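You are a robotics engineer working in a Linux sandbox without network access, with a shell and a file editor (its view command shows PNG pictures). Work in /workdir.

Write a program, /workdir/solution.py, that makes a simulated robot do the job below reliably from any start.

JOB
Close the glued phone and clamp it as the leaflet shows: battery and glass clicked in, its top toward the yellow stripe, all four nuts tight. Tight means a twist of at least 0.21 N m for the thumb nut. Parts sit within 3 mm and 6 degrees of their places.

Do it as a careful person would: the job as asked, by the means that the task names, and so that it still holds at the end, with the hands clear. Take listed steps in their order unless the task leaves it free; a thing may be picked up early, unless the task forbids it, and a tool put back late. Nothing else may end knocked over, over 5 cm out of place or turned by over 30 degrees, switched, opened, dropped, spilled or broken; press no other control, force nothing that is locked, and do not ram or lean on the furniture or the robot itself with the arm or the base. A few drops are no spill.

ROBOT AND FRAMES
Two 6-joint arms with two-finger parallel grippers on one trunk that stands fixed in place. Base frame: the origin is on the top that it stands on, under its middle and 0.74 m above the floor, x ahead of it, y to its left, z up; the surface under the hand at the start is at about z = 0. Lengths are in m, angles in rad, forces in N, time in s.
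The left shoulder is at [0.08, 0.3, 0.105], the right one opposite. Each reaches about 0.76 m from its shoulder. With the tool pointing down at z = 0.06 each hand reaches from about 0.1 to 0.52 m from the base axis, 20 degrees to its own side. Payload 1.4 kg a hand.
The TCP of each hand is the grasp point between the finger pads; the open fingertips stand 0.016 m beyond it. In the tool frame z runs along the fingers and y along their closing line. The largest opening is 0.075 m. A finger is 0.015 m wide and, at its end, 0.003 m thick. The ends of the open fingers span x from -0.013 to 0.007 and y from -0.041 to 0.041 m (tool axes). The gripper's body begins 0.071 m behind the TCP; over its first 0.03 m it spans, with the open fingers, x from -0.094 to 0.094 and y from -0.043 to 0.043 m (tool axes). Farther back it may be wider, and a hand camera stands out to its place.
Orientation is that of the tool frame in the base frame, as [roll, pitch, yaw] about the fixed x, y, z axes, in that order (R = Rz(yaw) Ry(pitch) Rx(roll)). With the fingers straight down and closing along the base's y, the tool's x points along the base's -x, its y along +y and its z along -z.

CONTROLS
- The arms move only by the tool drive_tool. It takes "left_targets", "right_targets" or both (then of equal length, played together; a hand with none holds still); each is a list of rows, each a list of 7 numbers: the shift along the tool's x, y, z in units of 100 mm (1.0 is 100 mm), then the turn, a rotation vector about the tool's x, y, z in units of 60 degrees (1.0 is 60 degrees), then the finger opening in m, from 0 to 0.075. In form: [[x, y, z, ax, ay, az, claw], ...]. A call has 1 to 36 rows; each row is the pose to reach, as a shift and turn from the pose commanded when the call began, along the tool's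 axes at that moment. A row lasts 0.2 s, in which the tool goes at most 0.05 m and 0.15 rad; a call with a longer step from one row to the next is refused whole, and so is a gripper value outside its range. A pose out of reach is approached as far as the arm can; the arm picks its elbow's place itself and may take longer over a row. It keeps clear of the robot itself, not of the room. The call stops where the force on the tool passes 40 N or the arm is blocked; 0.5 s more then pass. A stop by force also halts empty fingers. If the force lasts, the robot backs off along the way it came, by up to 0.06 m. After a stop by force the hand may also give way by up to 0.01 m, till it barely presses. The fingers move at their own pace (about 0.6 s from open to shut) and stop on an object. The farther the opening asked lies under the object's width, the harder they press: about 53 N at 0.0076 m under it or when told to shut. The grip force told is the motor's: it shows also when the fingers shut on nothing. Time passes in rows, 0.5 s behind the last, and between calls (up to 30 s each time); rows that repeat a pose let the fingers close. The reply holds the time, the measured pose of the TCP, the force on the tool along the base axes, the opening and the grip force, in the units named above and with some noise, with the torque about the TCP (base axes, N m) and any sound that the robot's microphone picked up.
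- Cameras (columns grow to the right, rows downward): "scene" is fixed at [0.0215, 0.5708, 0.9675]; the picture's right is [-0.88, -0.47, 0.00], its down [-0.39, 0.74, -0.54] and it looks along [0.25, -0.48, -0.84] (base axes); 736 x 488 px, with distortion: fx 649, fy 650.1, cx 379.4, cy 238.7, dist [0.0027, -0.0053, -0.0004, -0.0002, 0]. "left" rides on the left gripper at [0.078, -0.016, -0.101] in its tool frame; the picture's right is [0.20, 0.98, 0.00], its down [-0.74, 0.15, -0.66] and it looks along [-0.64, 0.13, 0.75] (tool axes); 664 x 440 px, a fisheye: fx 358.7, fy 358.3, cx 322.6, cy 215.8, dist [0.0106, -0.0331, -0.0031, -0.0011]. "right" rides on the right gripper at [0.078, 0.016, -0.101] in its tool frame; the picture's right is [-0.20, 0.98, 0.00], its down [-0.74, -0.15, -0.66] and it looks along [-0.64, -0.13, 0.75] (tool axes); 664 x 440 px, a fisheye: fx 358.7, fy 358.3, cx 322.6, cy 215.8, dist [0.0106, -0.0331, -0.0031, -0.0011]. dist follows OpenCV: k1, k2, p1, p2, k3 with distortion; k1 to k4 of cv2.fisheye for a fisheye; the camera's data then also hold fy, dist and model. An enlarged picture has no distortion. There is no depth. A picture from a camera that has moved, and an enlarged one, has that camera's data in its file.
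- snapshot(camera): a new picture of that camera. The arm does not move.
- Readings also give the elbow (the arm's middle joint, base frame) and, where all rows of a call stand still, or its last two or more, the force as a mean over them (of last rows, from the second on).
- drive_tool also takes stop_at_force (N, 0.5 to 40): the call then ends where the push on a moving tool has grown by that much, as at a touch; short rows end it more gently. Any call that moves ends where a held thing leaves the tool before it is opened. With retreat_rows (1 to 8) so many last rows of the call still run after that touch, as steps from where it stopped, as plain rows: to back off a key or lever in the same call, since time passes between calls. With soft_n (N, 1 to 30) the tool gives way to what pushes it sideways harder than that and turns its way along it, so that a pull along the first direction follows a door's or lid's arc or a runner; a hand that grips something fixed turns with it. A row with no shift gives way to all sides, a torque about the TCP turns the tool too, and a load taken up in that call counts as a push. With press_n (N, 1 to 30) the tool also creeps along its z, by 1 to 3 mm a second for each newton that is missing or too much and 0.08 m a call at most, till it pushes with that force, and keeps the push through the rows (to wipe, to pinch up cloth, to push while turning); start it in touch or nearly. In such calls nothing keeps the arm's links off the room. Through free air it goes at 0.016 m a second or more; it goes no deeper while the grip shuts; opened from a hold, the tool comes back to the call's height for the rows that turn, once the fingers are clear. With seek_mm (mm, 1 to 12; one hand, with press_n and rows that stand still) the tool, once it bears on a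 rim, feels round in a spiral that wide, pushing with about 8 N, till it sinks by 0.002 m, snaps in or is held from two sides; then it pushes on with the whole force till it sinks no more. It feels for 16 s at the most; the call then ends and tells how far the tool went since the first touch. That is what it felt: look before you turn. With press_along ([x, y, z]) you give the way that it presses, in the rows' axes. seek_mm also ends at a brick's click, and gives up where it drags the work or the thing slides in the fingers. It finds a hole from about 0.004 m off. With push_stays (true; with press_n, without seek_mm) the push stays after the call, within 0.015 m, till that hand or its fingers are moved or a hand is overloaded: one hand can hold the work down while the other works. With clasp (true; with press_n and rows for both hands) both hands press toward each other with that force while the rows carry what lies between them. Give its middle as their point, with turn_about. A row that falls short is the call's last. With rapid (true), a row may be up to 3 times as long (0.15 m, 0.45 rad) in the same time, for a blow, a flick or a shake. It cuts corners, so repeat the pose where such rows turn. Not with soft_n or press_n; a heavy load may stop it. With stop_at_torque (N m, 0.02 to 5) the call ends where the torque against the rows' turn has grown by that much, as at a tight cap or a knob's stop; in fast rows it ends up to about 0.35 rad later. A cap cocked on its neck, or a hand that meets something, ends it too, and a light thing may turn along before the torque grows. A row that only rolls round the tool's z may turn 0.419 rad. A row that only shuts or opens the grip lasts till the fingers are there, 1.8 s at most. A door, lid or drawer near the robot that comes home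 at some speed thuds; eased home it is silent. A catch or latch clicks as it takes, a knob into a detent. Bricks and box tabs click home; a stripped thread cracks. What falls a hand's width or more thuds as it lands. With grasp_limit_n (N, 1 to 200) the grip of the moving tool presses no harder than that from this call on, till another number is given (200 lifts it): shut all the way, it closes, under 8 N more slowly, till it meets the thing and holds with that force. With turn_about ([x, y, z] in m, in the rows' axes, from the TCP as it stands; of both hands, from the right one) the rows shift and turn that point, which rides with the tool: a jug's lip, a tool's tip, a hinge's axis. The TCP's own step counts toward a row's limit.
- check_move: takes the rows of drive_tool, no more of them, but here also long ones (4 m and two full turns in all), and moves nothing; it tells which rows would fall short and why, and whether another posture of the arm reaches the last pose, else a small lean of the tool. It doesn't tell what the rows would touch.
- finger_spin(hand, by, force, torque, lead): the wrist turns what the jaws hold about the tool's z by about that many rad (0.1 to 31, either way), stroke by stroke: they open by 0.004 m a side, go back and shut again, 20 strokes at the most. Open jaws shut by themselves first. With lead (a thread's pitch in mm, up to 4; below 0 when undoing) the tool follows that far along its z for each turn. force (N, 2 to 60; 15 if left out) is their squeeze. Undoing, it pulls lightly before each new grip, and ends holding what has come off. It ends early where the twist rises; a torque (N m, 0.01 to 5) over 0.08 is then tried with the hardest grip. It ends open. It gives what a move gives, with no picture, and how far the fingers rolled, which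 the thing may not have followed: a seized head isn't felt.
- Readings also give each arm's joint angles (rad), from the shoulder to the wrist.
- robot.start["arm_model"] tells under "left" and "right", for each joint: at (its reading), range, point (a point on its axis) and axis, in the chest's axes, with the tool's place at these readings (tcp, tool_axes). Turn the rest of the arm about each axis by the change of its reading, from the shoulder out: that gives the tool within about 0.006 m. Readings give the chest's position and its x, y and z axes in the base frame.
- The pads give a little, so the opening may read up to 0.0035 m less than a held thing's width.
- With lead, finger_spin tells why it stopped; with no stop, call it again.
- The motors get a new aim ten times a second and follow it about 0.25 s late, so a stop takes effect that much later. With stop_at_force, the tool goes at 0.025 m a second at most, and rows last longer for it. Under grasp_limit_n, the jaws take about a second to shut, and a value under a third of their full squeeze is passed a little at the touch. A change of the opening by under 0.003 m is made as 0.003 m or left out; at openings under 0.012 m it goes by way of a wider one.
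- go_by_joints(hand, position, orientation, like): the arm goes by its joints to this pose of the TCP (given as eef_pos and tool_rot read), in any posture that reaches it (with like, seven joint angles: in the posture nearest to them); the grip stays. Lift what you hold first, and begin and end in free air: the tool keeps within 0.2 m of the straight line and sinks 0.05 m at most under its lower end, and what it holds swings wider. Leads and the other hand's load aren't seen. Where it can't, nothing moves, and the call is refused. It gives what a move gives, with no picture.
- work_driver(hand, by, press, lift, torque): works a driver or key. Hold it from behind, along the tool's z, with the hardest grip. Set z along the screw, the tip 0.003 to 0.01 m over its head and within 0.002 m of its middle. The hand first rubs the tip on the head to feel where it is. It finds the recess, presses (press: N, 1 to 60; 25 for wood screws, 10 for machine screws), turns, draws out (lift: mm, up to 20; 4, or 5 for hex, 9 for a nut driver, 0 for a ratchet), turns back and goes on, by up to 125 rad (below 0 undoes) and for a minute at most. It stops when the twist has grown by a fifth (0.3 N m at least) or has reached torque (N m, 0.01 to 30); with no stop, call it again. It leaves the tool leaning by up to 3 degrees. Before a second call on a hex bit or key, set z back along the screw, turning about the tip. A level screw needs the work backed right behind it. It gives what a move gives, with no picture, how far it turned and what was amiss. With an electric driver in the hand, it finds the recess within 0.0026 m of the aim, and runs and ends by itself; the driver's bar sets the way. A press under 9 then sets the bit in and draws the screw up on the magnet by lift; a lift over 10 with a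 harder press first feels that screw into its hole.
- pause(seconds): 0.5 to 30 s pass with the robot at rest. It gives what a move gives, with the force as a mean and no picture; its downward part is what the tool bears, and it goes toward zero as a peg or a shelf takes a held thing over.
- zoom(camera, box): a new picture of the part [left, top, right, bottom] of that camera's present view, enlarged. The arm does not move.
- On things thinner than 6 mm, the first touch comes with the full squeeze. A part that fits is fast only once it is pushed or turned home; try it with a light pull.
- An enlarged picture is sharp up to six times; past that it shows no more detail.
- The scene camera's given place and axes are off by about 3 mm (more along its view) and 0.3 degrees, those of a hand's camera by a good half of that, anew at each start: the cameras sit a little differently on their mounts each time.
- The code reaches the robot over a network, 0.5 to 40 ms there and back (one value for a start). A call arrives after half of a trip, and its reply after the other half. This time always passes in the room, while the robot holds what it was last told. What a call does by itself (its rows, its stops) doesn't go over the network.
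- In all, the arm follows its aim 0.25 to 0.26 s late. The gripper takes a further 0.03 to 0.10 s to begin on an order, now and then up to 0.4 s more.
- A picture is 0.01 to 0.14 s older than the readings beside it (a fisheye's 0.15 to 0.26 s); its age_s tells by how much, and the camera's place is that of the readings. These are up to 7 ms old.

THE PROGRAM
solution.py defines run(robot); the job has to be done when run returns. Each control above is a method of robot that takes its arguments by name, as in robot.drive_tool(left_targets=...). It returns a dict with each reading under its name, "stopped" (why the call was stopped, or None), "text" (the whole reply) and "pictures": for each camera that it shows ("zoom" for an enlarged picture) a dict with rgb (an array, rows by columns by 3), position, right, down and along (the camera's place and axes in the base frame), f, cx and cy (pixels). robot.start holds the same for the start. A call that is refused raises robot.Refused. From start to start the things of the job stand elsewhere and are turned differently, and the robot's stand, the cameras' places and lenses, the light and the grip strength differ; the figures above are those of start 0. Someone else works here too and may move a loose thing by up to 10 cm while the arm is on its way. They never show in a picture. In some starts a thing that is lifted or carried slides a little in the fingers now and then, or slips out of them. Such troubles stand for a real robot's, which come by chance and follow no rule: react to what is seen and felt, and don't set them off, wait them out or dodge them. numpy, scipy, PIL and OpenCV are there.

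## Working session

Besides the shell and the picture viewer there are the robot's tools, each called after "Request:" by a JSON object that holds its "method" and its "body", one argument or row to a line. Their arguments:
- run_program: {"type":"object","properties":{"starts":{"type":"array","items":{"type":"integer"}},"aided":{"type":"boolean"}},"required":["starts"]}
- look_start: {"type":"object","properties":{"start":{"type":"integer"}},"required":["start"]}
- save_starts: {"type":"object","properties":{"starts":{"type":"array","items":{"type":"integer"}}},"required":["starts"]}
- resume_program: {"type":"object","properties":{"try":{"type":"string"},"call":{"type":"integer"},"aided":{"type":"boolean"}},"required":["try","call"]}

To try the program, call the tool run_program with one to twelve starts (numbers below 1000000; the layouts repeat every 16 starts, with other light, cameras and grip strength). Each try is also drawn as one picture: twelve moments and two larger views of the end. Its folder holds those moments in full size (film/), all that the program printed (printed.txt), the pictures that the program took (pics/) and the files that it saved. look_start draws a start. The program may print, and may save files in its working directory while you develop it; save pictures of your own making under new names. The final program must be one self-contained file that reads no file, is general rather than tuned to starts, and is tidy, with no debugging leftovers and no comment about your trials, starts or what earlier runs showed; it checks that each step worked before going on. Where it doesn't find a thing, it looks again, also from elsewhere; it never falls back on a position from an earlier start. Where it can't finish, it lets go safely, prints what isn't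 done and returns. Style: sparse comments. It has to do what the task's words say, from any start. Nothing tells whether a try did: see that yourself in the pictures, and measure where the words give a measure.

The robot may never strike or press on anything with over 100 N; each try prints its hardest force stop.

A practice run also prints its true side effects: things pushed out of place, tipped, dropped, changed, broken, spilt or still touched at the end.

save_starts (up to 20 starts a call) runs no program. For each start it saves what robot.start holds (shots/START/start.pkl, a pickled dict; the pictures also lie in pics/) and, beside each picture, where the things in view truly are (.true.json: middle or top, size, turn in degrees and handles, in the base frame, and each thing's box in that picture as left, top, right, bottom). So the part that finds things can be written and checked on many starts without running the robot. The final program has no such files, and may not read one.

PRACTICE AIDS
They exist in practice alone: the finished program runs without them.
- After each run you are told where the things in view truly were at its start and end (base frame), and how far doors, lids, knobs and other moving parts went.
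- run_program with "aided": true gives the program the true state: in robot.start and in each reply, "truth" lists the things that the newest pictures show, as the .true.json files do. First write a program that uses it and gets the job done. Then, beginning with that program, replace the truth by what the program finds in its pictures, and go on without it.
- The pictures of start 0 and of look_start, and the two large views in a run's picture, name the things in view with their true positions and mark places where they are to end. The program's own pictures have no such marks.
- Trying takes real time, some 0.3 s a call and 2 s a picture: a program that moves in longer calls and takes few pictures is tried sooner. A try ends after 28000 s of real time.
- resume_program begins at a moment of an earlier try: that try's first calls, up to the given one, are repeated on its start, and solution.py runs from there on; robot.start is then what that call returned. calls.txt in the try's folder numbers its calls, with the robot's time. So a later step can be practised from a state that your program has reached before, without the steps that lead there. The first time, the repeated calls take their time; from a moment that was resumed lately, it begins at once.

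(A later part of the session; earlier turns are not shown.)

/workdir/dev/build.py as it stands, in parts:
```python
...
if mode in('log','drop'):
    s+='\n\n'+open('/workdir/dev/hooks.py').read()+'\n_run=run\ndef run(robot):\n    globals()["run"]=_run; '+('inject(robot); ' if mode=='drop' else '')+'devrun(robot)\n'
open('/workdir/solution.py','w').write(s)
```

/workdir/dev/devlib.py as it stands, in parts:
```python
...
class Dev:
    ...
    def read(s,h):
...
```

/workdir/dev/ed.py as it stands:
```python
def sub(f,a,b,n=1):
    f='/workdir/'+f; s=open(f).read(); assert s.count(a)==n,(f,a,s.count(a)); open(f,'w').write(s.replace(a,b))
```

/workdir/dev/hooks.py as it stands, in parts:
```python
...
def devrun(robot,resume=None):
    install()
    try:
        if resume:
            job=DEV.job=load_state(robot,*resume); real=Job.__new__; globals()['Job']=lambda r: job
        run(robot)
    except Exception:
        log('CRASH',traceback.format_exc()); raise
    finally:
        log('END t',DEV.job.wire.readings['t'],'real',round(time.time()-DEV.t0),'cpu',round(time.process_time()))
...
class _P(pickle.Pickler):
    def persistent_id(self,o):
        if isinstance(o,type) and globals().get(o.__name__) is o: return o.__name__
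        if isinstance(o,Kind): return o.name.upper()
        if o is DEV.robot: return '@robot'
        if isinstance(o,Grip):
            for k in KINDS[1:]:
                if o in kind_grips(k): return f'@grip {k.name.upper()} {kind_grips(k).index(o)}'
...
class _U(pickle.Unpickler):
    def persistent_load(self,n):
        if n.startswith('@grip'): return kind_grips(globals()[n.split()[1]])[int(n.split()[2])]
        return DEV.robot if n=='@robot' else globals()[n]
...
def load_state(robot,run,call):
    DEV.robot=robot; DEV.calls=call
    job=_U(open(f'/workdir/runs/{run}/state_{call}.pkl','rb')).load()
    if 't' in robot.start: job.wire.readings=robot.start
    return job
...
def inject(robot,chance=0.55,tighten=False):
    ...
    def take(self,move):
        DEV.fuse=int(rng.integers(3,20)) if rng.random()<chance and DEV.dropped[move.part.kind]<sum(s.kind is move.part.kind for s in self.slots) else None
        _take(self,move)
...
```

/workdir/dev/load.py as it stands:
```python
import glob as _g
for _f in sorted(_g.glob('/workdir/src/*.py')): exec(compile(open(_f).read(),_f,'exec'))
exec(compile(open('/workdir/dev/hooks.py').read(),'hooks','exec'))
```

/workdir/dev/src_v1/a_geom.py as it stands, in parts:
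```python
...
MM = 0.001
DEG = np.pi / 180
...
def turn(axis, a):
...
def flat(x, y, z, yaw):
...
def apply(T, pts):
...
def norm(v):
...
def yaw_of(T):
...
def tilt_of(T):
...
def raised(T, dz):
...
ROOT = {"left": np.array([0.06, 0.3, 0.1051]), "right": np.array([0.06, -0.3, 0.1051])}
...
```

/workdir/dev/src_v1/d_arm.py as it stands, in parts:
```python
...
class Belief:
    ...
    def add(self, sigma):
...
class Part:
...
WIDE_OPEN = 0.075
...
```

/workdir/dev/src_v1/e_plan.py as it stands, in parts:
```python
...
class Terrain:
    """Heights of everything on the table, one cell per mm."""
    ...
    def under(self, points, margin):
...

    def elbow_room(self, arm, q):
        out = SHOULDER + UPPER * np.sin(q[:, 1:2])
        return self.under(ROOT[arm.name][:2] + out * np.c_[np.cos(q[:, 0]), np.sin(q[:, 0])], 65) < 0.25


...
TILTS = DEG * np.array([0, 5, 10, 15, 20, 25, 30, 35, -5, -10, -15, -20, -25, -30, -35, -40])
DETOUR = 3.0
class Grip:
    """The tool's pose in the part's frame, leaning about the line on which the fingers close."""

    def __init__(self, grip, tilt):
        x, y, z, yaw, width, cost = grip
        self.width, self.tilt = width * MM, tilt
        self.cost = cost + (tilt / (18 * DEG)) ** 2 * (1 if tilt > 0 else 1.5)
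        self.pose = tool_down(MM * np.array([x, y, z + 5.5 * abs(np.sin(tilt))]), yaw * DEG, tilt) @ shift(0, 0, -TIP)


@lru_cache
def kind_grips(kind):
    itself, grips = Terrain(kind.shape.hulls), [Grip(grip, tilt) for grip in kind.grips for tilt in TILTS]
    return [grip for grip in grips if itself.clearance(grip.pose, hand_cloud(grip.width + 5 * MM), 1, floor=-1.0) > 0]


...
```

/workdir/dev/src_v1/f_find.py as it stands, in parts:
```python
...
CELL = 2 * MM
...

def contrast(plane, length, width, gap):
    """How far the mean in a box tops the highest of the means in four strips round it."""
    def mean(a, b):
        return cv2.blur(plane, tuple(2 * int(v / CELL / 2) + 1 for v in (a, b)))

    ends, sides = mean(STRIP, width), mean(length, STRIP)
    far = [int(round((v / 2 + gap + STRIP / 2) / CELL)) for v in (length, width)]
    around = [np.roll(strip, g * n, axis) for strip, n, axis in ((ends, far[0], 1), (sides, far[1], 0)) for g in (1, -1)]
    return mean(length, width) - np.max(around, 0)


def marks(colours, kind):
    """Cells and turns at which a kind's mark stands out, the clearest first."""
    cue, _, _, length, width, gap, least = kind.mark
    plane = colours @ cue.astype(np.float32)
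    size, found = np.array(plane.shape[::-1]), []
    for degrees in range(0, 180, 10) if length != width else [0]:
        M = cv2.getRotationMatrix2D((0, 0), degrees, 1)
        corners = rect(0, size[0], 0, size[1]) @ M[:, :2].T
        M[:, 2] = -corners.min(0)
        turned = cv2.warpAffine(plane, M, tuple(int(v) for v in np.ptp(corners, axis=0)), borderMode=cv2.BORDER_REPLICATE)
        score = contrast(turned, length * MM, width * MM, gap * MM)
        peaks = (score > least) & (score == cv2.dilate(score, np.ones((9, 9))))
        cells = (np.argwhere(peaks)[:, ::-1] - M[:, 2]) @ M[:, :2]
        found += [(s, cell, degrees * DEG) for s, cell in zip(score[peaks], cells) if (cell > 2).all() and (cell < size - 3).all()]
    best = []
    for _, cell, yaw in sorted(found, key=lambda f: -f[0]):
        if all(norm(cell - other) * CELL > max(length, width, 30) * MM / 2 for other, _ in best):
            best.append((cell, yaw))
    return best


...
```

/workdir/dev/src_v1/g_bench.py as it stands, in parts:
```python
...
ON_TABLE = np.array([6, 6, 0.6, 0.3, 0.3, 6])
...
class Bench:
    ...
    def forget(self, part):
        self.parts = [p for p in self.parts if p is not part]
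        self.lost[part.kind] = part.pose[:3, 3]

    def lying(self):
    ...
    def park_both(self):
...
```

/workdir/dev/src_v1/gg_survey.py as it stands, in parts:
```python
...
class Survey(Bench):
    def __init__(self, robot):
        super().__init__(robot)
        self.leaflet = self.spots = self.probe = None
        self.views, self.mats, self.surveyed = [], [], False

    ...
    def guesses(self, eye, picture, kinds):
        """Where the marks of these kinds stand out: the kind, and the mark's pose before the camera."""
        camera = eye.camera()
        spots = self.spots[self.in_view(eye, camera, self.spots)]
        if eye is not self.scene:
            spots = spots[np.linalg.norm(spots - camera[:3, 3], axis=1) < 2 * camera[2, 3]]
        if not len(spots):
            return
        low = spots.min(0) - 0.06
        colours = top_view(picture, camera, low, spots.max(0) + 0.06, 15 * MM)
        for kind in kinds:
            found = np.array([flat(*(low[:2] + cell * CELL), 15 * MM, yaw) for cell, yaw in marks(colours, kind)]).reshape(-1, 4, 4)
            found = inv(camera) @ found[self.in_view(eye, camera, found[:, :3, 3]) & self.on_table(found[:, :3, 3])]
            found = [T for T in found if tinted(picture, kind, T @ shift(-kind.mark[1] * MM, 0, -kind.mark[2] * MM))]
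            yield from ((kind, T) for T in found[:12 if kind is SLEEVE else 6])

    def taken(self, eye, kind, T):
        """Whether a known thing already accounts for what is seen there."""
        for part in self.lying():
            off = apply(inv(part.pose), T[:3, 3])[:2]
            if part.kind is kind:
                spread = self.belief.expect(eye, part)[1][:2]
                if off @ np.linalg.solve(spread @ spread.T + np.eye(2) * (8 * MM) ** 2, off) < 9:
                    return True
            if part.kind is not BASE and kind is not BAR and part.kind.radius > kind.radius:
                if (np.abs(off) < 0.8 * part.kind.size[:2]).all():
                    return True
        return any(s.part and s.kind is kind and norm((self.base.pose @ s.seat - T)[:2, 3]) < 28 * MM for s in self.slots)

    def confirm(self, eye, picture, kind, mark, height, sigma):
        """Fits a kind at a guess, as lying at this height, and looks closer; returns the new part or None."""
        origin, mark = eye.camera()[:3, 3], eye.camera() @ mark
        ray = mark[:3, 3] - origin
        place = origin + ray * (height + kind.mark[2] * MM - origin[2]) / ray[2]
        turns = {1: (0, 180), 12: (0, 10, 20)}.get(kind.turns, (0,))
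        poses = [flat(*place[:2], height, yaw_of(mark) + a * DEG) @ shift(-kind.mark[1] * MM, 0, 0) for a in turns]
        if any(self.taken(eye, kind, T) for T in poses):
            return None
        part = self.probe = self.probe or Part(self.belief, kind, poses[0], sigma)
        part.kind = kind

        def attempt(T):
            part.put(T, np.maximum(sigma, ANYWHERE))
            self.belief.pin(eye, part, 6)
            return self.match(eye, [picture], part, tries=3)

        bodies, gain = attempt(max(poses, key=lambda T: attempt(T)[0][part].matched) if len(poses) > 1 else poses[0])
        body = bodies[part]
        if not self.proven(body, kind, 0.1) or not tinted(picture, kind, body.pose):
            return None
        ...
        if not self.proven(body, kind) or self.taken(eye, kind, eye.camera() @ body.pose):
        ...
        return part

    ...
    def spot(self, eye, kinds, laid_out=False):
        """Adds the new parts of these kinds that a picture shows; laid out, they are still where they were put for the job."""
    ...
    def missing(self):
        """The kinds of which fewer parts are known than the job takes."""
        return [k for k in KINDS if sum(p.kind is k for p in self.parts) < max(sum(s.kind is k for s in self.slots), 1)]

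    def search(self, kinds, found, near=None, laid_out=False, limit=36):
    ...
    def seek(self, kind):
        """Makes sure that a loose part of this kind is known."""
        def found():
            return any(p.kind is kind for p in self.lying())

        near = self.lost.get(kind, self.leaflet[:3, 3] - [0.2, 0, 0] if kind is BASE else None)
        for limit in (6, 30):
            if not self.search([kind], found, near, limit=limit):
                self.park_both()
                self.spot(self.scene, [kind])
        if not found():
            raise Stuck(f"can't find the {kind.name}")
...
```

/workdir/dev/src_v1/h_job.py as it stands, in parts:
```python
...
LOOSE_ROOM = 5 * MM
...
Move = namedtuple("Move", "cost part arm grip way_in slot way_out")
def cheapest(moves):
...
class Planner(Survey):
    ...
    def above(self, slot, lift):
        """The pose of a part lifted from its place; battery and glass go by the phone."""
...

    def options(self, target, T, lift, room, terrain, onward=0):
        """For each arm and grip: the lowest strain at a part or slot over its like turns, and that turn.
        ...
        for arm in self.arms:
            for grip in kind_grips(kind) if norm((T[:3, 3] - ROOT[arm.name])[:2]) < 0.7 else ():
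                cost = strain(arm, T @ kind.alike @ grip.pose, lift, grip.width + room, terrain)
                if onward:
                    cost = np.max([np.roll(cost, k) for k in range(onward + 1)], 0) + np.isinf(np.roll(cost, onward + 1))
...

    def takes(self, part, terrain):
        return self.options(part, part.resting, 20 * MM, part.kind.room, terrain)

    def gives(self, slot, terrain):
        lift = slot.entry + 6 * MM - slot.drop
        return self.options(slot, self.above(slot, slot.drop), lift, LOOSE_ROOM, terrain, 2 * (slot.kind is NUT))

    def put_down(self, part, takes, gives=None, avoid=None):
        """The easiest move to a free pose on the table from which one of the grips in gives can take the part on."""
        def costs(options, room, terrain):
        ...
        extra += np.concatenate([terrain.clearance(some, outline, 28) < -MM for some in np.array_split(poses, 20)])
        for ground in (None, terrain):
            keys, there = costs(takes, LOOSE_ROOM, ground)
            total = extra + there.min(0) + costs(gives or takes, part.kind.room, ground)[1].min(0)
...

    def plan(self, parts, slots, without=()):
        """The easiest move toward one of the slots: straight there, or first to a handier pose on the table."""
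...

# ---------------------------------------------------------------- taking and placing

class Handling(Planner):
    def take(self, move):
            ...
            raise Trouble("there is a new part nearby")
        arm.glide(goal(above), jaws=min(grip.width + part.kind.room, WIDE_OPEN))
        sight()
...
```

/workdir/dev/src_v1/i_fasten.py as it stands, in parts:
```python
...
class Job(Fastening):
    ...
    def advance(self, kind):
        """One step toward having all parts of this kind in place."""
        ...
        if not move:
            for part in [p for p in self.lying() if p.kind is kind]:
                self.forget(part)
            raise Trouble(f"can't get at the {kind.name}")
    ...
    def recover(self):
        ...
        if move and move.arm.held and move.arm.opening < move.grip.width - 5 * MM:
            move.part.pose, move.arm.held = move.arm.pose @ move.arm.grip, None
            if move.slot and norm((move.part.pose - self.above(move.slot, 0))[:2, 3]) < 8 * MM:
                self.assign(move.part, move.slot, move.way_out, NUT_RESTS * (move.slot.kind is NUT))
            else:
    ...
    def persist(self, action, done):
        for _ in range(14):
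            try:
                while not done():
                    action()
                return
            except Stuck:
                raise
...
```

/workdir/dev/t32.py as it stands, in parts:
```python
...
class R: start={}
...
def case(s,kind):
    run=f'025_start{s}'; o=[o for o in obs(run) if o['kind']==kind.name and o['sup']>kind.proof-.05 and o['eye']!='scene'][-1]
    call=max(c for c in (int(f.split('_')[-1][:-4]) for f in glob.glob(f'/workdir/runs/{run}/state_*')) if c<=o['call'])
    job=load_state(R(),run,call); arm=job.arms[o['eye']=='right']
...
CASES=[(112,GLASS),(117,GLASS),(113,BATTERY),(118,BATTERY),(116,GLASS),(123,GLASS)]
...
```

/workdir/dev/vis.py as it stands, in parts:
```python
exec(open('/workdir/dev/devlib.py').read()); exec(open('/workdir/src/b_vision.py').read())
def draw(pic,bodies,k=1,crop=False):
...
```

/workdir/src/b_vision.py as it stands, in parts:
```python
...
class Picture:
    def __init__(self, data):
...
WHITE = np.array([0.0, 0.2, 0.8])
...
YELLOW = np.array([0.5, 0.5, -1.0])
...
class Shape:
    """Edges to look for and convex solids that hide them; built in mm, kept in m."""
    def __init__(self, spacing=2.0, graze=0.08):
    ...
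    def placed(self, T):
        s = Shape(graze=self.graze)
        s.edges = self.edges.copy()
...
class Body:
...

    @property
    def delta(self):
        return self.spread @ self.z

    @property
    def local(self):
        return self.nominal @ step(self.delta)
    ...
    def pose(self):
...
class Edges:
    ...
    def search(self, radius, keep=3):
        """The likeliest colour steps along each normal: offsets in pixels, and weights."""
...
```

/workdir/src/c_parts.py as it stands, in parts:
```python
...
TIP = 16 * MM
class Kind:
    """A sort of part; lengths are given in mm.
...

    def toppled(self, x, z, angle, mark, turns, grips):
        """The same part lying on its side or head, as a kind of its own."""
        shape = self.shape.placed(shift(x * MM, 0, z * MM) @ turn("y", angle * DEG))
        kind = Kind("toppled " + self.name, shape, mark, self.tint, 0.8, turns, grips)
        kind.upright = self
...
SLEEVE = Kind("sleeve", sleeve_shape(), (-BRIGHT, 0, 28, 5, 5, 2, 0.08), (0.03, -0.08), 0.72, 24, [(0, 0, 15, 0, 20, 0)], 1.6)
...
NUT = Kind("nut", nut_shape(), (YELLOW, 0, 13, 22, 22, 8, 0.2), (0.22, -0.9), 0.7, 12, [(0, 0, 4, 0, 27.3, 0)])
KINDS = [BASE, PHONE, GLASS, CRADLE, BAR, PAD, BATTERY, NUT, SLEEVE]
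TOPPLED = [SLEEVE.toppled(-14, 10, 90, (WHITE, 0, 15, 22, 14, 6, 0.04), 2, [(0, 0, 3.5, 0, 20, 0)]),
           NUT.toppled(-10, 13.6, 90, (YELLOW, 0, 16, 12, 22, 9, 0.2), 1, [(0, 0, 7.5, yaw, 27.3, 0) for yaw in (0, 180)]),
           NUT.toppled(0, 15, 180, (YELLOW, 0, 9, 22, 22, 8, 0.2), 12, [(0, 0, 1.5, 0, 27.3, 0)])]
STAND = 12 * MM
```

View /tmp/a.png

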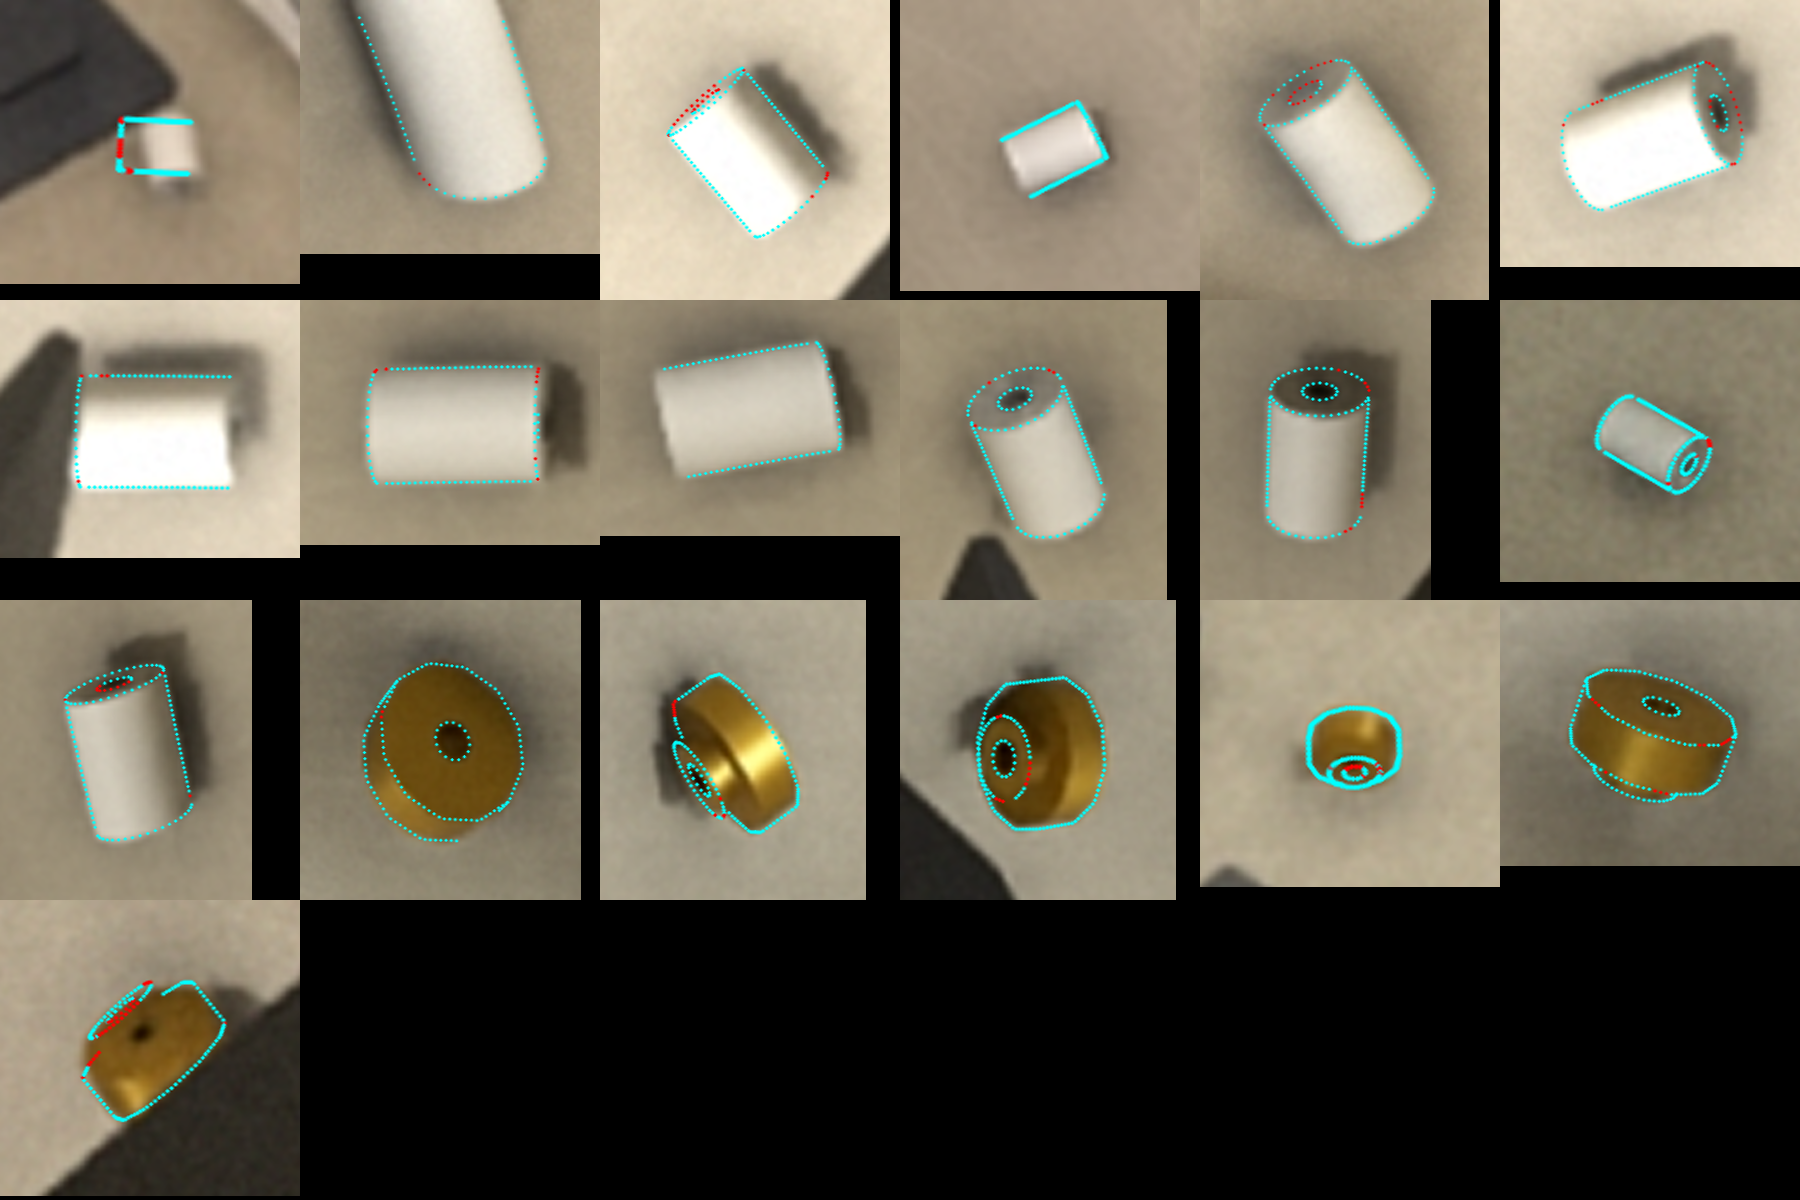

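```bash
cd /workdir && cat > /tmp/e.py <<'E'
exec(open('dev/ed.py').read())
sub('src/b_vision.py',"s = Shape(graze=self.graze)","s = Shape(graze=0.0)")
f='src/c_parts.py'
s=open(f).read(); a=s.index('TOPPLED = ['); b=s.index('STAND = 12')
s=s[:a]+'''TOPPLED = [SLEEVE.toppled(-14, 10, 90, (WHITE, 0, 13, 14, 14, 12, 0.04), 2, 3.5),
           NUT.toppled(-10, 13.6, 90, (YELLOW, 0, 15, 14, 14, 13, 0.2), 1, 7.5),
           NUT.toppled(0, 15, 180, (YELLOW, 0, 8, 22, 22, 8, 0.2), 12, 1.5)]
'''+s[b:]
open(f,'w').write(s)
sub(f,"def toppled(self, x, z, angle, mark, turns, grips):","def toppled(self, x, z, angle, mark, turns, tips):")
sub(f,'''        kind = Kind("toppled''','''        grips = [(0, 0, tips, yaw, self.grips[0][4], 0) for yaw in (0, 180)]
        kind = Kind("toppled''')
f='src/d_arm.py'
sub(f,'''
    @property
    def resting(self):
        """Its pose, lifted where that would reach into the table."""
        return raised(self.pose, max(-apply(self.pose, self.kind.shape.points)[:, 2].min(), 0))
''','')
f='src/e_plan.py'
sub(f,'''    def elbow_room(self, arm, q):''','''    def resting(self, part):
        """A part's pose, set level if it nearly is, and lifted where it would reach a little into what bears it."""
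        T = part.pose if tilt_of(part.pose) > 2.5 * DEG else flat(*part.pose[:3, 3], yaw_of(part.pose))
        points = apply(T, part.kind.shape.points)
        depth = self.under(points, 0) - points[:, 2]
        return raised(T, max(-points[:, 2].min(), depth.max(initial=0, where=depth < 4.5 * MM)))

    def elbow_room(self, arm, q):''')
sub(f,'''    def __init__(self, grip, tilt):
        x, y, z, yaw, width, cost = grip
        self.width, self.tilt = width * MM, tilt
''','''    def __init__(self, grip, tilt, room=0.0):
        x, y, z, yaw, width, cost = grip
        self.width, self.tilt, self.room = width * MM, tilt, room
''')
sub(f,'''def kind_grips(kind):
    itself, grips = Terrain(kind.shape.hulls), [Grip(grip, tilt) for grip in kind.grips for tilt in TILTS]
''','''def kind_grips(kind, cramped=False):
    """Cramped grips open less widely, and may sit higher and off the middle."""
    shifts = [(s, dz) for s in np.unique(np.linspace(-1, 1, 5) * kind.slide) for dz in (0, 0.8, 1.6)] if cramped else [(0, 0)]
    grips = [Grip((x + s * np.cos(yaw * DEG), y + s * np.sin(yaw * DEG), z + dz, yaw, width, cost + abs(s) / 20 + 4 * dz),
                  tilt, 7 * MM if cramped else kind.room)
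             for x, y, z, yaw, width, cost in kind.grips for s, dz in shifts for tilt in TILTS]
    itself = Terrain(kind.shape.hulls)
''')
f='src/f_find.py'
sub(f,'''def contrast(plane, length, width, gap):
    """How far the mean in a box tops the highest of the means in four strips round it."""''','''def contrast(plane, length, width, gap, spare):
    """How far the mean in a box tops the means in four strips round it, all but the spare highest."""''')
sub(f,"np.max(around, 0)","np.sort(around, 0)[3 - spare]")
sub(f,"def marks(colours, kind):","def marks(colours, kind, spare):")
sub(f,"gap * MM)\n","gap * MM, spare)\n")
f='src/g_bench.py'
sub(f,"self.lost[part.kind] =","self.lost[part.kind.upright] =")
f='src/gg_survey.py'
sub(f,"self.views, self.mats, self.surveyed = [], [], False","self.views, self.mats, self.dropped, self.surveyed = [], [], set(), False")
sub(f,'''        for kind in kinds:
            found = np.array([flat(*(low[:2] + cell * CELL), 15 * MM, yaw) for cell, yaw in marks(colours, kind)]).reshape(-1, 4, 4)
''','''        astray = self.dropped & set(kinds) & set(self.missing())
        tasks = [(k, 0) for k in TOPPLED if k.upright in astray] + [(k, 0) for k in kinds]
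        for kind, spare in tasks + [(k, 1) for k in TOPPLED + KINDS if k.upright in astray]:
            found = [flat(*(low[:2] + cell * CELL), 15 * MM, yaw) for cell, yaw in marks(colours, kind, spare)]
            found = np.reshape(found, (-1, 4, 4))
''')
sub(f,"found[:12 if kind is SLEEVE else 6]","found[:12 if kind.upright is SLEEVE else 6]")
sub(f,'''            if part.kind is kind:
                spread''','''            if part.kind.upright is kind.upright:
                spread''')
sub(f,"return any(s.part and s.kind is kind and norm","return any(s.part and s.kind is kind.upright and norm")
sub(f,'''        turns = {1: (0, 180), 12: (0, 10, 20)}.get(kind.turns, (0,))
''','''        turns = range(0, 360 // kind.turns, 15) if kind in TOPPLED else {1: (0, 180), 12: (0, 10, 20)}.get(kind.turns, (0,))
''')
sub(f,'''        return [k for k in KINDS if sum(p.kind is k for p in self.parts) < max(sum(s.kind is k for s in self.slots), 1)]
''','''        known = Counter(p.kind.upright for p in self.parts)
        return [k for k in KINDS if known[k] < max(sum(s.kind is k for s in self.slots), 1)]
''')
sub(f,'''        """Makes sure that a loose part of this kind is known."""
        def found():
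            return any(p.kind is kind for p in self.lying())
''','''        """Makes sure that a loose part of this kind is known, if possible the one that was dropped."""
        def found():
            return any(p.kind.upright is kind for p in self.lying())
''')
sub(f,'''        for limit in (6, 30):
            if not self.search([kind], found, near, limit=limit):
                self.park_both()
                self.spot(self.scene, [kind])
''','''        if kind in self.dropped:
            self.search([kind], lambda: kind not in self.missing(), near, limit=3)
        for limit in (6, 30):
            if not self.search([kind], found, near, limit=limit):
                self.park_both()
                self.spot(self.scene, [kind])
                self.dropped.add(kind)
''')
f='src/h_job.py'
sub(f,'''    def options(self, target, T, lift, room, terrain, onward=0):''','''    def options(self, target, T, grips, lift, terrain, room=None, onward=0):''')
sub(f,"for grip in kind_grips(kind) if norm","for grip in grips if norm")
sub(f,"lift, grip.width + room, terrain)\n                if onward","lift, grip.width + (room or grip.room), terrain)\n                if onward")
sub(f,'''    def takes(self, part, terrain):
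        return self.options(part, part.resting, 20 * MM, part.kind.room, terrain)

    def gives(self, slot, terrain):
        lift = slot.entry + 6 * MM - slot.drop
        return self.options(slot, self.above(slot, slot.drop), lift, LOOSE_ROOM, terrain, 2 * (slot.kind is NUT))

    def put_down(self, part, takes, gives=None, avoid=None):
''','''    def takes(self, part, without=(), cramped=False):
        """A cramped grip may let a fingertip touch down."""
        terrain = self.terrain(without=[part, *without])
        T = raised(terrain.resting(part), cramped * MM)
        return self.options(part, T, kind_grips(part.kind, True) if cramped else kind_grips(part.kind), 20 * MM, terrain)

    def gives(self, slot, terrain):
        T, lift = self.above(slot, slot.drop), slot.entry + 6 * MM - slot.drop
        return self.options(slot, T, kind_grips(slot.kind), lift, terrain, LOOSE_ROOM, 2 * (slot.kind is NUT))

    def put_down(self, part, takes, gives=None, avoid=None, tipped=np.eye(4)):
''')
sub(f,'''        for ground in (None, terrain):
            keys, there''','''        poses = poses @ tipped
        for ground in (None, terrain):
            keys, there''')
s=open(f).read(); a=s.index('    def plan(self'); b=s.index('\n\n# ---------------------------------------------------------------- taking')
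s=s[:a]+'''    def stand_up(self, part, without):
        """A toppled part is taken with the hand leaning one way, and set down nearly upright with it leaning the other."""
        tipped = turn("y", -(75 if part.kind.turns > 2 else 70) * DEG)
        tipped = raised(tipped, -apply(tipped, part.kind.shape.points)[:, 2].min())
        steep = {(arm, grip): (0.0, None) for arm in self.arms for grip in kind_grips(part.kind)
                 if tilt_of(tipped @ grip.pose) > 139 * DEG}
        takes = self.takes(part, without)
        move = self.put_down(part, {key: takes[key] for key in takes if key in steep}, tipped=tipped)
        return move or (self.put_down(part, takes, steep) if part.moves < 3 else None)

    def plan(self, parts, slots, without=()):
        """The easiest move toward one of the slots: straight there, or first to a handier pose on the table."""
        if parts[0].kind in TOPPLED:
            return self.stand_up(parts[0], without)
        terrain = self.terrain(without=[*without, *(p for p in parts if p.pose[2, 3] > STAND + 2 * MM)])
        gives = {slot: self.gives(slot, terrain) for slot in slots}
        takes = {part: self.takes(part, without) for part in parts}
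        best = cheapest(Move(takes[part][key][0] + cost, part, *key, takes[part][key][1], slot, way)
                        for part in parts for slot in slots for key, (cost, way) in gives[slot].items() if key in takes[part])
        if best and (best.cost < DETOUR or best.part.moves):
            return best
        anywhere = dict(sorted((item for slot in slots for item in gives[slot].items()), key=lambda item: -item[1][0]))
        return cheapest([best] + [self.put_down(part, takes[part], anywhere) for part in parts if part.moves < 3])

    def make_way(self, parts, slots):
        """The move of a neighbour that is in the way, or else of a part out of its cramped place."""
        pairs = [(part, other) for part in parts for other in self.lying() if other not in (part, self.base)]
        for part, other in sorted(pairs, key=lambda p: norm((p[0].pose - p[1].pose)[:2, 3]) - p[1].kind.radius)[:5]:
            if other.moves < 3 and self.plan([part], slots, [other]):
                move = self.put_down(other, self.takes(other), avoid=part)
                if move:
                    return move
        return cheapest(self.put_down(part, self.takes(part, cramped=True)) for part in parts if part.moves < 3)

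    def choose(self, kind):
        """The next move for this kind; a part that has toppled or fallen onto the clamp comes first."""
        slots = [s for s in self.slots if s.kind is kind and not s.part]
        parts = [p for p in self.lying() if p.kind.upright is kind]
        groups = [[p] for p in parts if p.kind is not kind or p.pose[2, 3] > STAND + 2 * MM and len(parts) > 1]
        for group in filter(None, groups + [[p for p in parts if [p] not in groups]]):
            move = self.plan(group, slots) or self.make_way(group, slots)
            if move:
                return move
        return None
'''+s[b:]
open(f,'w').write(s)
sub(f,"jaws=min(grip.width + part.kind.room, WIDE_OPEN))","jaws=min(grip.width + grip.room, WIDE_OPEN))")
f='src/i_fasten.py'
sub(f,"if p.kind is kind]:\n                self.forget","if p.kind.upright is kind]:\n                self.forget")
sub(f,'''move.arm.pose @ move.arm.grip, None
''','''move.arm.pose @ move.arm.grip, None
            self.dropped.add(move.part.kind.upright)
''')
sub(f,'''        for _ in range(14):
            try:
                while not done():
                    action()
                return
''','''        reason = "no headway"
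        for _ in range(14):
            try:
                for _ in range(12):
                    if done():
                        return
                    action()
''')
f='dev/hooks.py'
sub(f,"if isinstance(o,Kind): return o.name.upper()","if isinstance(o,Kind): return f'@top {TOPPLED.index(o)}' if o in TOPPLED else o.name.upper()")
sub(f,"        if n.startswith('@grip')","        if n.startswith('@top'): return TOPPLED[int(n.split()[1])]\n        if n.startswith('@grip')")
sub(f,"    if 't' in robot.start: job.wire","    job.__dict__.setdefault('dropped',set(job.lost))\n    if 't' in robot.start: job.wire")
sub(f,"DEV.dropped[move.part.kind]<sum(s.kind is move.part.kind for","DEV.dropped[move.part.kind]<sum(s.kind is move.part.kind.upright for")
E
python3 /tmp/e.py && cat > dev/t34.py <<'E'
import sys; sys.argv.append('x')
exec(open('/workdir/dev/t32.py').read())
def show(job,m):
    if not m: return None
    g=m.grip; return f'{m.part.kind.name} {m.arm.name} tilt {g.tilt/DEG:.0f} tip {(apply(g.pose,[0,0,TIP])/MM).round(1)} room {g.room/MM:.0f} cost {m.cost:.1f} -> '+(f'slot {job.slots.index(m.slot)}' if m.slot else f'{(m.way_out[:3,3]/MM).round()} tipped {tilt_of(m.way_out)/DEG:.0f}')
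for s,kind in CASES:
    job,p,o,call=case(s,kind); t=time.time(); print(s,call,show(job,job.choose(kind)),f'{time.time()-t:.1f}s',flush=True)
rng=np.random.default_rng(0)
for s,call in [(120,None),(121,None),(115,None)]:
  run=f'025_start{s}'; call=max(int(f.split('_')[-1][:-4]) for f in glob.glob(f'/workdir/runs/{run}/state_*'))
  for k in range(8):
    job=load_state(R(),run,call); form=TOPPLED[0 if s!=115 else 1+k%2]
    while True:
        xy=job.spots[rng.integers(len(job.spots))]
        if job.terrain().under(xy,16)==0 and min(norm(xy-ROOT[a]) for a in ROOT)<.5: break
    p=Part(job.belief,form,flat(*xy,rng.uniform(0,6.3)),ON_TABLE); job.parts.append(p); t=time.time()
    print(s,(xy/MM).round(),round(yaw_of(p.pose)/DEG),show(job,job.choose(form.upright)),f'{time.time()-t:.1f}s',flush=True)
E
python3 dev/t34.py
```

```text
112 474 glass left tilt -20 tip [0.  0.  2.7] room 7 cost 7.1 -> [240. 100.   0.] tipped 0 1.5s
117 480 glass left tilt 35 tip [-46.    0.    4.8] room 7 cost 12.8 -> [200. -40.   0.] tipped 0 1.5s
113 648 battery right tilt 0 tip [0.  0.  0.8] room 7 cost 3.5 -> [200. -60.   0.] tipped 0 1.2s
118 462 battery right tilt 25 tip [26.   0.   3.9] room 7 cost 9.8 -> [220.  60.   0.] tipped 0 1.6s
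116 543 glass right tilt 5 tip [0.  0.  1.3] room 14 cost 0.1 -> slot 4 0.1s
123 457 glass right tilt 0 tip [0.  0.  0.8] room 14 cost 0.0 -> slot 4 0.1s
120 [420. 120.   0.] 97 toppled sleeve left tilt 30 tip [0.  0.  6.3] room 14 cost 6.0 -> [300. 120.  13.] tipped 70 0.7s
120 [ 240. -660.    0.] 6 toppled sleeve right tilt 30 tip [0.  0.  6.3] room 14 cost 5.8 -> [ 240. -660.   13.] tipped 70 0.6s
120 [  80. -440.    0.] -66 toppled sleeve right tilt -30 tip [0.  0.  6.2] room 14 cost 9.4 -> [ 120. -500.   13.] tipped 70 0.4s
120 [340. 240.   0.] -97 toppled sleeve left tilt 30 tip [0.  0.  6.3] room 14 cost 5.8 -> [320. 240.  13.] tipped 70 0.6s
120 [400. 260.   0.] -164 toppled sleeve left tilt 30 tip [0.  0.  6.3] room 14 cost 5.9 -> [360. 320.  13.] tipped 70 0.3s
120 [ 380. -200.    0.] -66 toppled sleeve right tilt 30 tip [0.  0.  6.3] room 14 cost 6.1 -> [440. -60.  13.] tipped 70 0.7s
120 [440. 120.   0.] -51 toppled sleeve left tilt 30 tip [0.  0.  6.3] room 14 cost 6.0 -> [500.   0.  13.] tipped 70 0.4s
120 [  60. -600.    0.] 12 toppled sleeve right tilt 30 tip [0.  0.  6.3] room 14 cost 5.8 -> [  60. -600.   13.] tipped 70 0.6s
121 [100.  20.   0.] -165 toppled sleeve left tilt -30 tip [0.  0.  6.2] room 14 cost 7.2 -> [100.  20.  13.] tipped 70 0.7s
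121 [220. 320.   0.] 153 toppled sleeve left tilt -30 tip [0.  0.  6.2] room 14 cost 7.2 -> [240. 320.  13.] tipped 70 0.5s
121 [280. 400.   0.] 45 None 0.3s
121 [  60. -480.    0.] -126 toppled sleeve right tilt -30 tip [0.  0.  6.2] room 14 cost 7.2 -> [  60. -520.   13.] tipped 70 0.5s
121 [440. 320.   0.] -138 toppled sleeve left tilt 30 tip [0.  0.  6.3] room 14 cost 5.8 -> [460. 320.  13.] tipped 70 0.3s
121 [ 280. -320.    0.] 0 toppled sleeve right tilt -30 tip [0.  0.  6.2] room 14 cost 8.5 -> [ 280. -280.   13.] tipped 70 0.2s
121 [520. 320.   0.] -113 toppled sleeve left tilt 30 tip [0.  0.  6.3] room 14 cost 5.8 -> [520. 300.  13.] tipped 70 0.5s
121 [ 440. -420.    0.] -111 toppled sleeve right tilt 30 tip [0.  0.  6.3] room 14 cost 6.1 -> [ 380. -580.   13.] tipped 70 0.6s
115 [460. 180.   0.] 49 toppled nut left tilt 0 tip [0.  0.  7.5] room 14 cost 3.1 -> [460. 140.   0.] tipped 0 0.9s
115 [ 280. -100.    0.] -100 toppled nut left tilt 35 tip [0.  0.  4.7] room 14 cost 6.8 -> [ 260. -100.   13.] tipped 75 0.5s
115 [540. 360.   0.] 112 toppled nut left tilt 30 tip [ 0.   0.  10.2] room 14 cost 5.9 -> [540. 400.   7.] tipped 70 0.7s
115 [ 360. -100.    0.] 175 toppled nut right tilt 35 tip [0.  0.  4.7] room 14 cost 7.0 -> [ 260. -100.   13.] tipped 75 0.5s
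115 [ 480. -520.    0.] -23 toppled nut right tilt 10 tip [0.  0.  8.5] room 14 cost 3.3 -> [ 460. -500.    0.] tipped 0 0.9s
115 [360. 100.   0.] -154 toppled nut left tilt 35 tip [0.  0.  4.7] room 14 cost 6.9 -> [280. 120.  13.] tipped 75 0.4s
115 [260.   0.   0.] 116 toppled nut left tilt 30 tip [ 0.   0.  10.2] room 14 cost 5.8 -> [260.   0.   7.] tipped 70 0.4s
115 [ 480. -500.    0.] 122 toppled nut right tilt 35 tip [0.  0.  4.7] room 14 cost 6.8 -> [ 480. -500.   13.] tipped 75 0.3s
```

```bash
cd /workdir && cat > dev/res.sh <<'E'
#!/bin/bash
# RUN CALL UNTIL
cat > /workdir/solution.py <<EOF
exec(open('/workdir/dev/load.py').read())
_run=run
def run(robot):
    globals()['run']=_run
    def assemble(self):
        del self.slots[:0]
        for k,slot in enumerate(self.slots[:$3]): self.persist(lambda: self.advance(slot.kind), lambda: sum(s.done for s in self.slots) > k)
    Job.assemble=assemble; Job.retire=lambda s: None; Job.tighten=lambda s,slot: None
    devrun(robot,resume=('$1',$2))
EOF
E
chmod +x dev/res.sh; for s in 112 113 114 115 117 118 120 121 122; do echo -n "$s: "; grep -A12 DROP runs/025_start$s/log.txt | grep "DROP\|STATE" | tail -4 | tr '\n' ' '; echo; done; dev/res.sh 025_start121 0 10
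```

```text
112: [122] DROP cradle [228.  87.  23.] [126] STATE cradle [390] DROP glass [429.  72.  74.] [394] STATE glass 
113: [280] DROP phone [293.  66.  58.] [284] STATE phone [377] DROP battery [ 384. -148.   74.] [381] STATE battery 
114: [590] DROP sleeve [ 405. -226.   65.] [591] STATE sleeve [613] DROP sleeve [ 377. -278.   35.] [617] STATE sleeve 
115: [799] DROP nut [279. -61.  72.] [803] STATE nut [818] DROP nut [ 279. -328.   22.] [822] STATE nut 
117: [287] DROP battery [ 378. -315.   78.] [291] STATE battery [375] DROP glass [ 395. -176.   77.] [379] STATE glass 
118: [315] DROP battery [379.  36.  73.] [319] STATE battery [322] STATE battery 
120: [519] DROP pad [361. -71.  97.] [520] STATE pad [611] DROP sleeve [227.   7.  74.] [612] STATE sleeve 
121: [486] DROP sleeve [176. -54.  23.] [490] STATE sleeve [554] DROP sleeve [270. 220.  65.] [558] STATE sleeve 
122: [192] DROP cradle [245. 166.  22.] [196] STATE cradle [308] DROP cradle [335.  15.  83.] [309] STATE cradle 
```

```bash
cd /workdir && dev/res.sh 025_start121 558 10
```

```text
(no output)
```

Request:
{"method": "run_program", "body": {
  "starts": [121]
}}

```text
start 121: the program crashed; ended at 0 s after 0 calls; force stops 0; side effects: none; picture: runs/027_start121/film.png
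truly, at the start (base frame, m): clamp base middle [0.418, -0.183, 0.03], turned 5.0 degrees; end cradle middle [0.151, 0.064, 0.011], turned -72.0 degrees; end cradle middle [0.228, -0.306, 0.011], turned -72.0 degrees; stop sleeve middle [0.281, 0.096, 0.014], turned 56.0 degrees; stop sleeve middle [0.224, 0.241, 0.014], turned -157.0 degrees; stop sleeve middle [0.172, -0.056, 0.014], turned 25.0 degrees; stop sleeve middle [0.25, -0.229, 0.014], turned -143.0 degrees; clamp bar middle [0.443, 0.239, 0.005], turned -130.0 degrees; clamp bar middle [0.379, -0.634, 0.005], turned -91.0 degrees; glued phone middle [0.379, 0.003, 0.016], turned -76.0 degrees; pressure pad middle [0.251, -0.431, 0.013], turned -34.0 degrees; thumb nut middle [0.242, -0.133, 0.008], turned 94.0 degrees; thumb nut middle [0.1, 0.13, 0.008], turned -18.0 degrees; thumb nut middle [0.096, -0.453, 0.008], turned 165.0 degrees; thumb nut middle [0.167, -0.529, 0.008], turned 105.0 degrees; slim battery pack middle [0.385, -0.43, 0.014], turned -98.0 degrees
truly, at the end (base frame, m): clamp base middle [0.418, -0.183, 0.03], turned 5.0 degrees; end cradle middle [0.151, 0.064, 0.011], turned -72.0 degrees; end cradle middle [0.228, -0.306, 0.011], turned -72.0 degrees; stop sleeve middle [0.281, 0.096, 0.014], turned 56.0 degrees; stop sleeve middle [0.224, 0.241, 0.014], turned -157.0 degrees; stop sleeve middle [0.172, -0.056, 0.014], turned 25.0 degrees; stop sleeve middle [0.25, -0.229, 0.014], turned -143.0 degrees; clamp bar middle [0.443, 0.239, 0.005], turned -130.0 degrees; clamp bar middle [0.379, -0.634, 0.005], turned -91.0 degrees; glued phone middle [0.379, 0.003, 0.016], turned -76.0 degrees; pressure pad middle [0.251, -0.431, 0.013], turned -34.0 degrees; thumb nut middle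 [0.242, -0.133, 0.008], turned 94.0 degrees; thumb nut middle [0.1, 0.13, 0.008], turned -18.0 degrees; thumb nut middle [0.096, -0.453, 0.008], turned 165.0 degrees; thumb nut middle [0.167, -0.529, 0.008], turned 105.0 degrees; slim battery pack middle [0.385, -0.43, 0.014], turned -98.0 degrees
Traceback (most recent call last):
  File "solution.py", line 9, in run
    devrun(robot,resume=('025_start121',558))
    ~~~~~~^^^^^^^^^^^^^^^^^^^^^^^^^^^^^^^^^^^
  File "hooks", line 100, in devrun
  File "/workdir/src/i_fasten.py", line 259, in run
    job.assemble()
    ~~~~~~~~~~~~^^
  File "solution.py", line 7, in assemble
    for k,slot in enumerate(self.slots[:10]): self.persist(lambda: self.advance(slot.kind), lambda: sum(s.done for s in self.slots) > k)
                                              ~~~~~~~~~~~~^^^^^^^^^^^^^^^^^^^^^^^^^^^^^^^^^^^^^^^^^^^^^^^^^^^^^^^^^^^^^^^^^^^^^^^^^^^^^^
  File "/workdir/src/i_fasten.py", line 224, in persist
    action()
    ~~~~~~^^
  File "solution.py", line 7, in <lambda>
    for k,slot in enumerate(self.slots[:10]): self.persist(lambda: self.advance(slot.kind), lambda: sum(s.done for s in self.slots) > k)
                                                                   ~~~~~~~~~~~~^^^^^^^^^^^
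  File "hooks", line 89, in advance
  File "hooks", line 132, in save_state
_pickle.PicklingError: Can't pickle <class '<run_path>.Job'>: import of module '<run_path>' failed
```

```bash
cd /workdir && python3 - <<'E'
exec(open('dev/ed.py').read())
sub('dev/hooks.py',"real=Job.__new__; globals()['Job']=lambda r: job","real=Job; globals()['Job']=lambda r: (globals().__setitem__('Job',real),job)[1]")
E
sed -i '/del self.slots/d' dev/res.sh; dev/res.sh 025_start121 558 10
```

```text
(no output)
```

Request:
{"method": "resume_program", "body": {
  "try": "025_start121",
  "call": 558,
  "aided": true
}}

```text
start 121: the program ran to its end; ended at 766 s after 147 calls; force stops 0; side effects: none; picture: runs/028_start121/film.png
truly, at the start (base frame, m): clamp base middle [0.418, -0.183, 0.03], turned 5.0 degrees; end cradle middle [0.151, 0.064, 0.011], turned -72.0 degrees; end cradle middle [0.228, -0.306, 0.011], turned -72.0 degrees; stop sleeve middle [0.281, 0.096, 0.014], turned 56.0 degrees; stop sleeve middle [0.224, 0.241, 0.014], turned -157.0 degrees; stop sleeve middle [0.172, -0.056, 0.014], turned 25.0 degrees; stop sleeve middle [0.25, -0.229, 0.014], turned -143.0 degrees; clamp bar middle [0.443, 0.239, 0.005], turned -130.0 degrees; clamp bar middle [0.379, -0.634, 0.005], turned -91.0 degrees; glued phone middle [0.379, 0.003, 0.016], turned -76.0 degrees; pressure pad middle [0.251, -0.431, 0.013], turned -34.0 degrees; thumb nut middle [0.242, -0.133, 0.008], turned 94.0 degrees; thumb nut middle [0.1, 0.13, 0.008], turned -18.0 degrees; thumb nut middle [0.096, -0.453, 0.008], turned 165.0 degrees; thumb nut middle [0.167, -0.529, 0.008], turned 105.0 degrees; slim battery pack middle [0.385, -0.43, 0.014], turned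 -98.0 degrees
truly, at the end (base frame, m):
```

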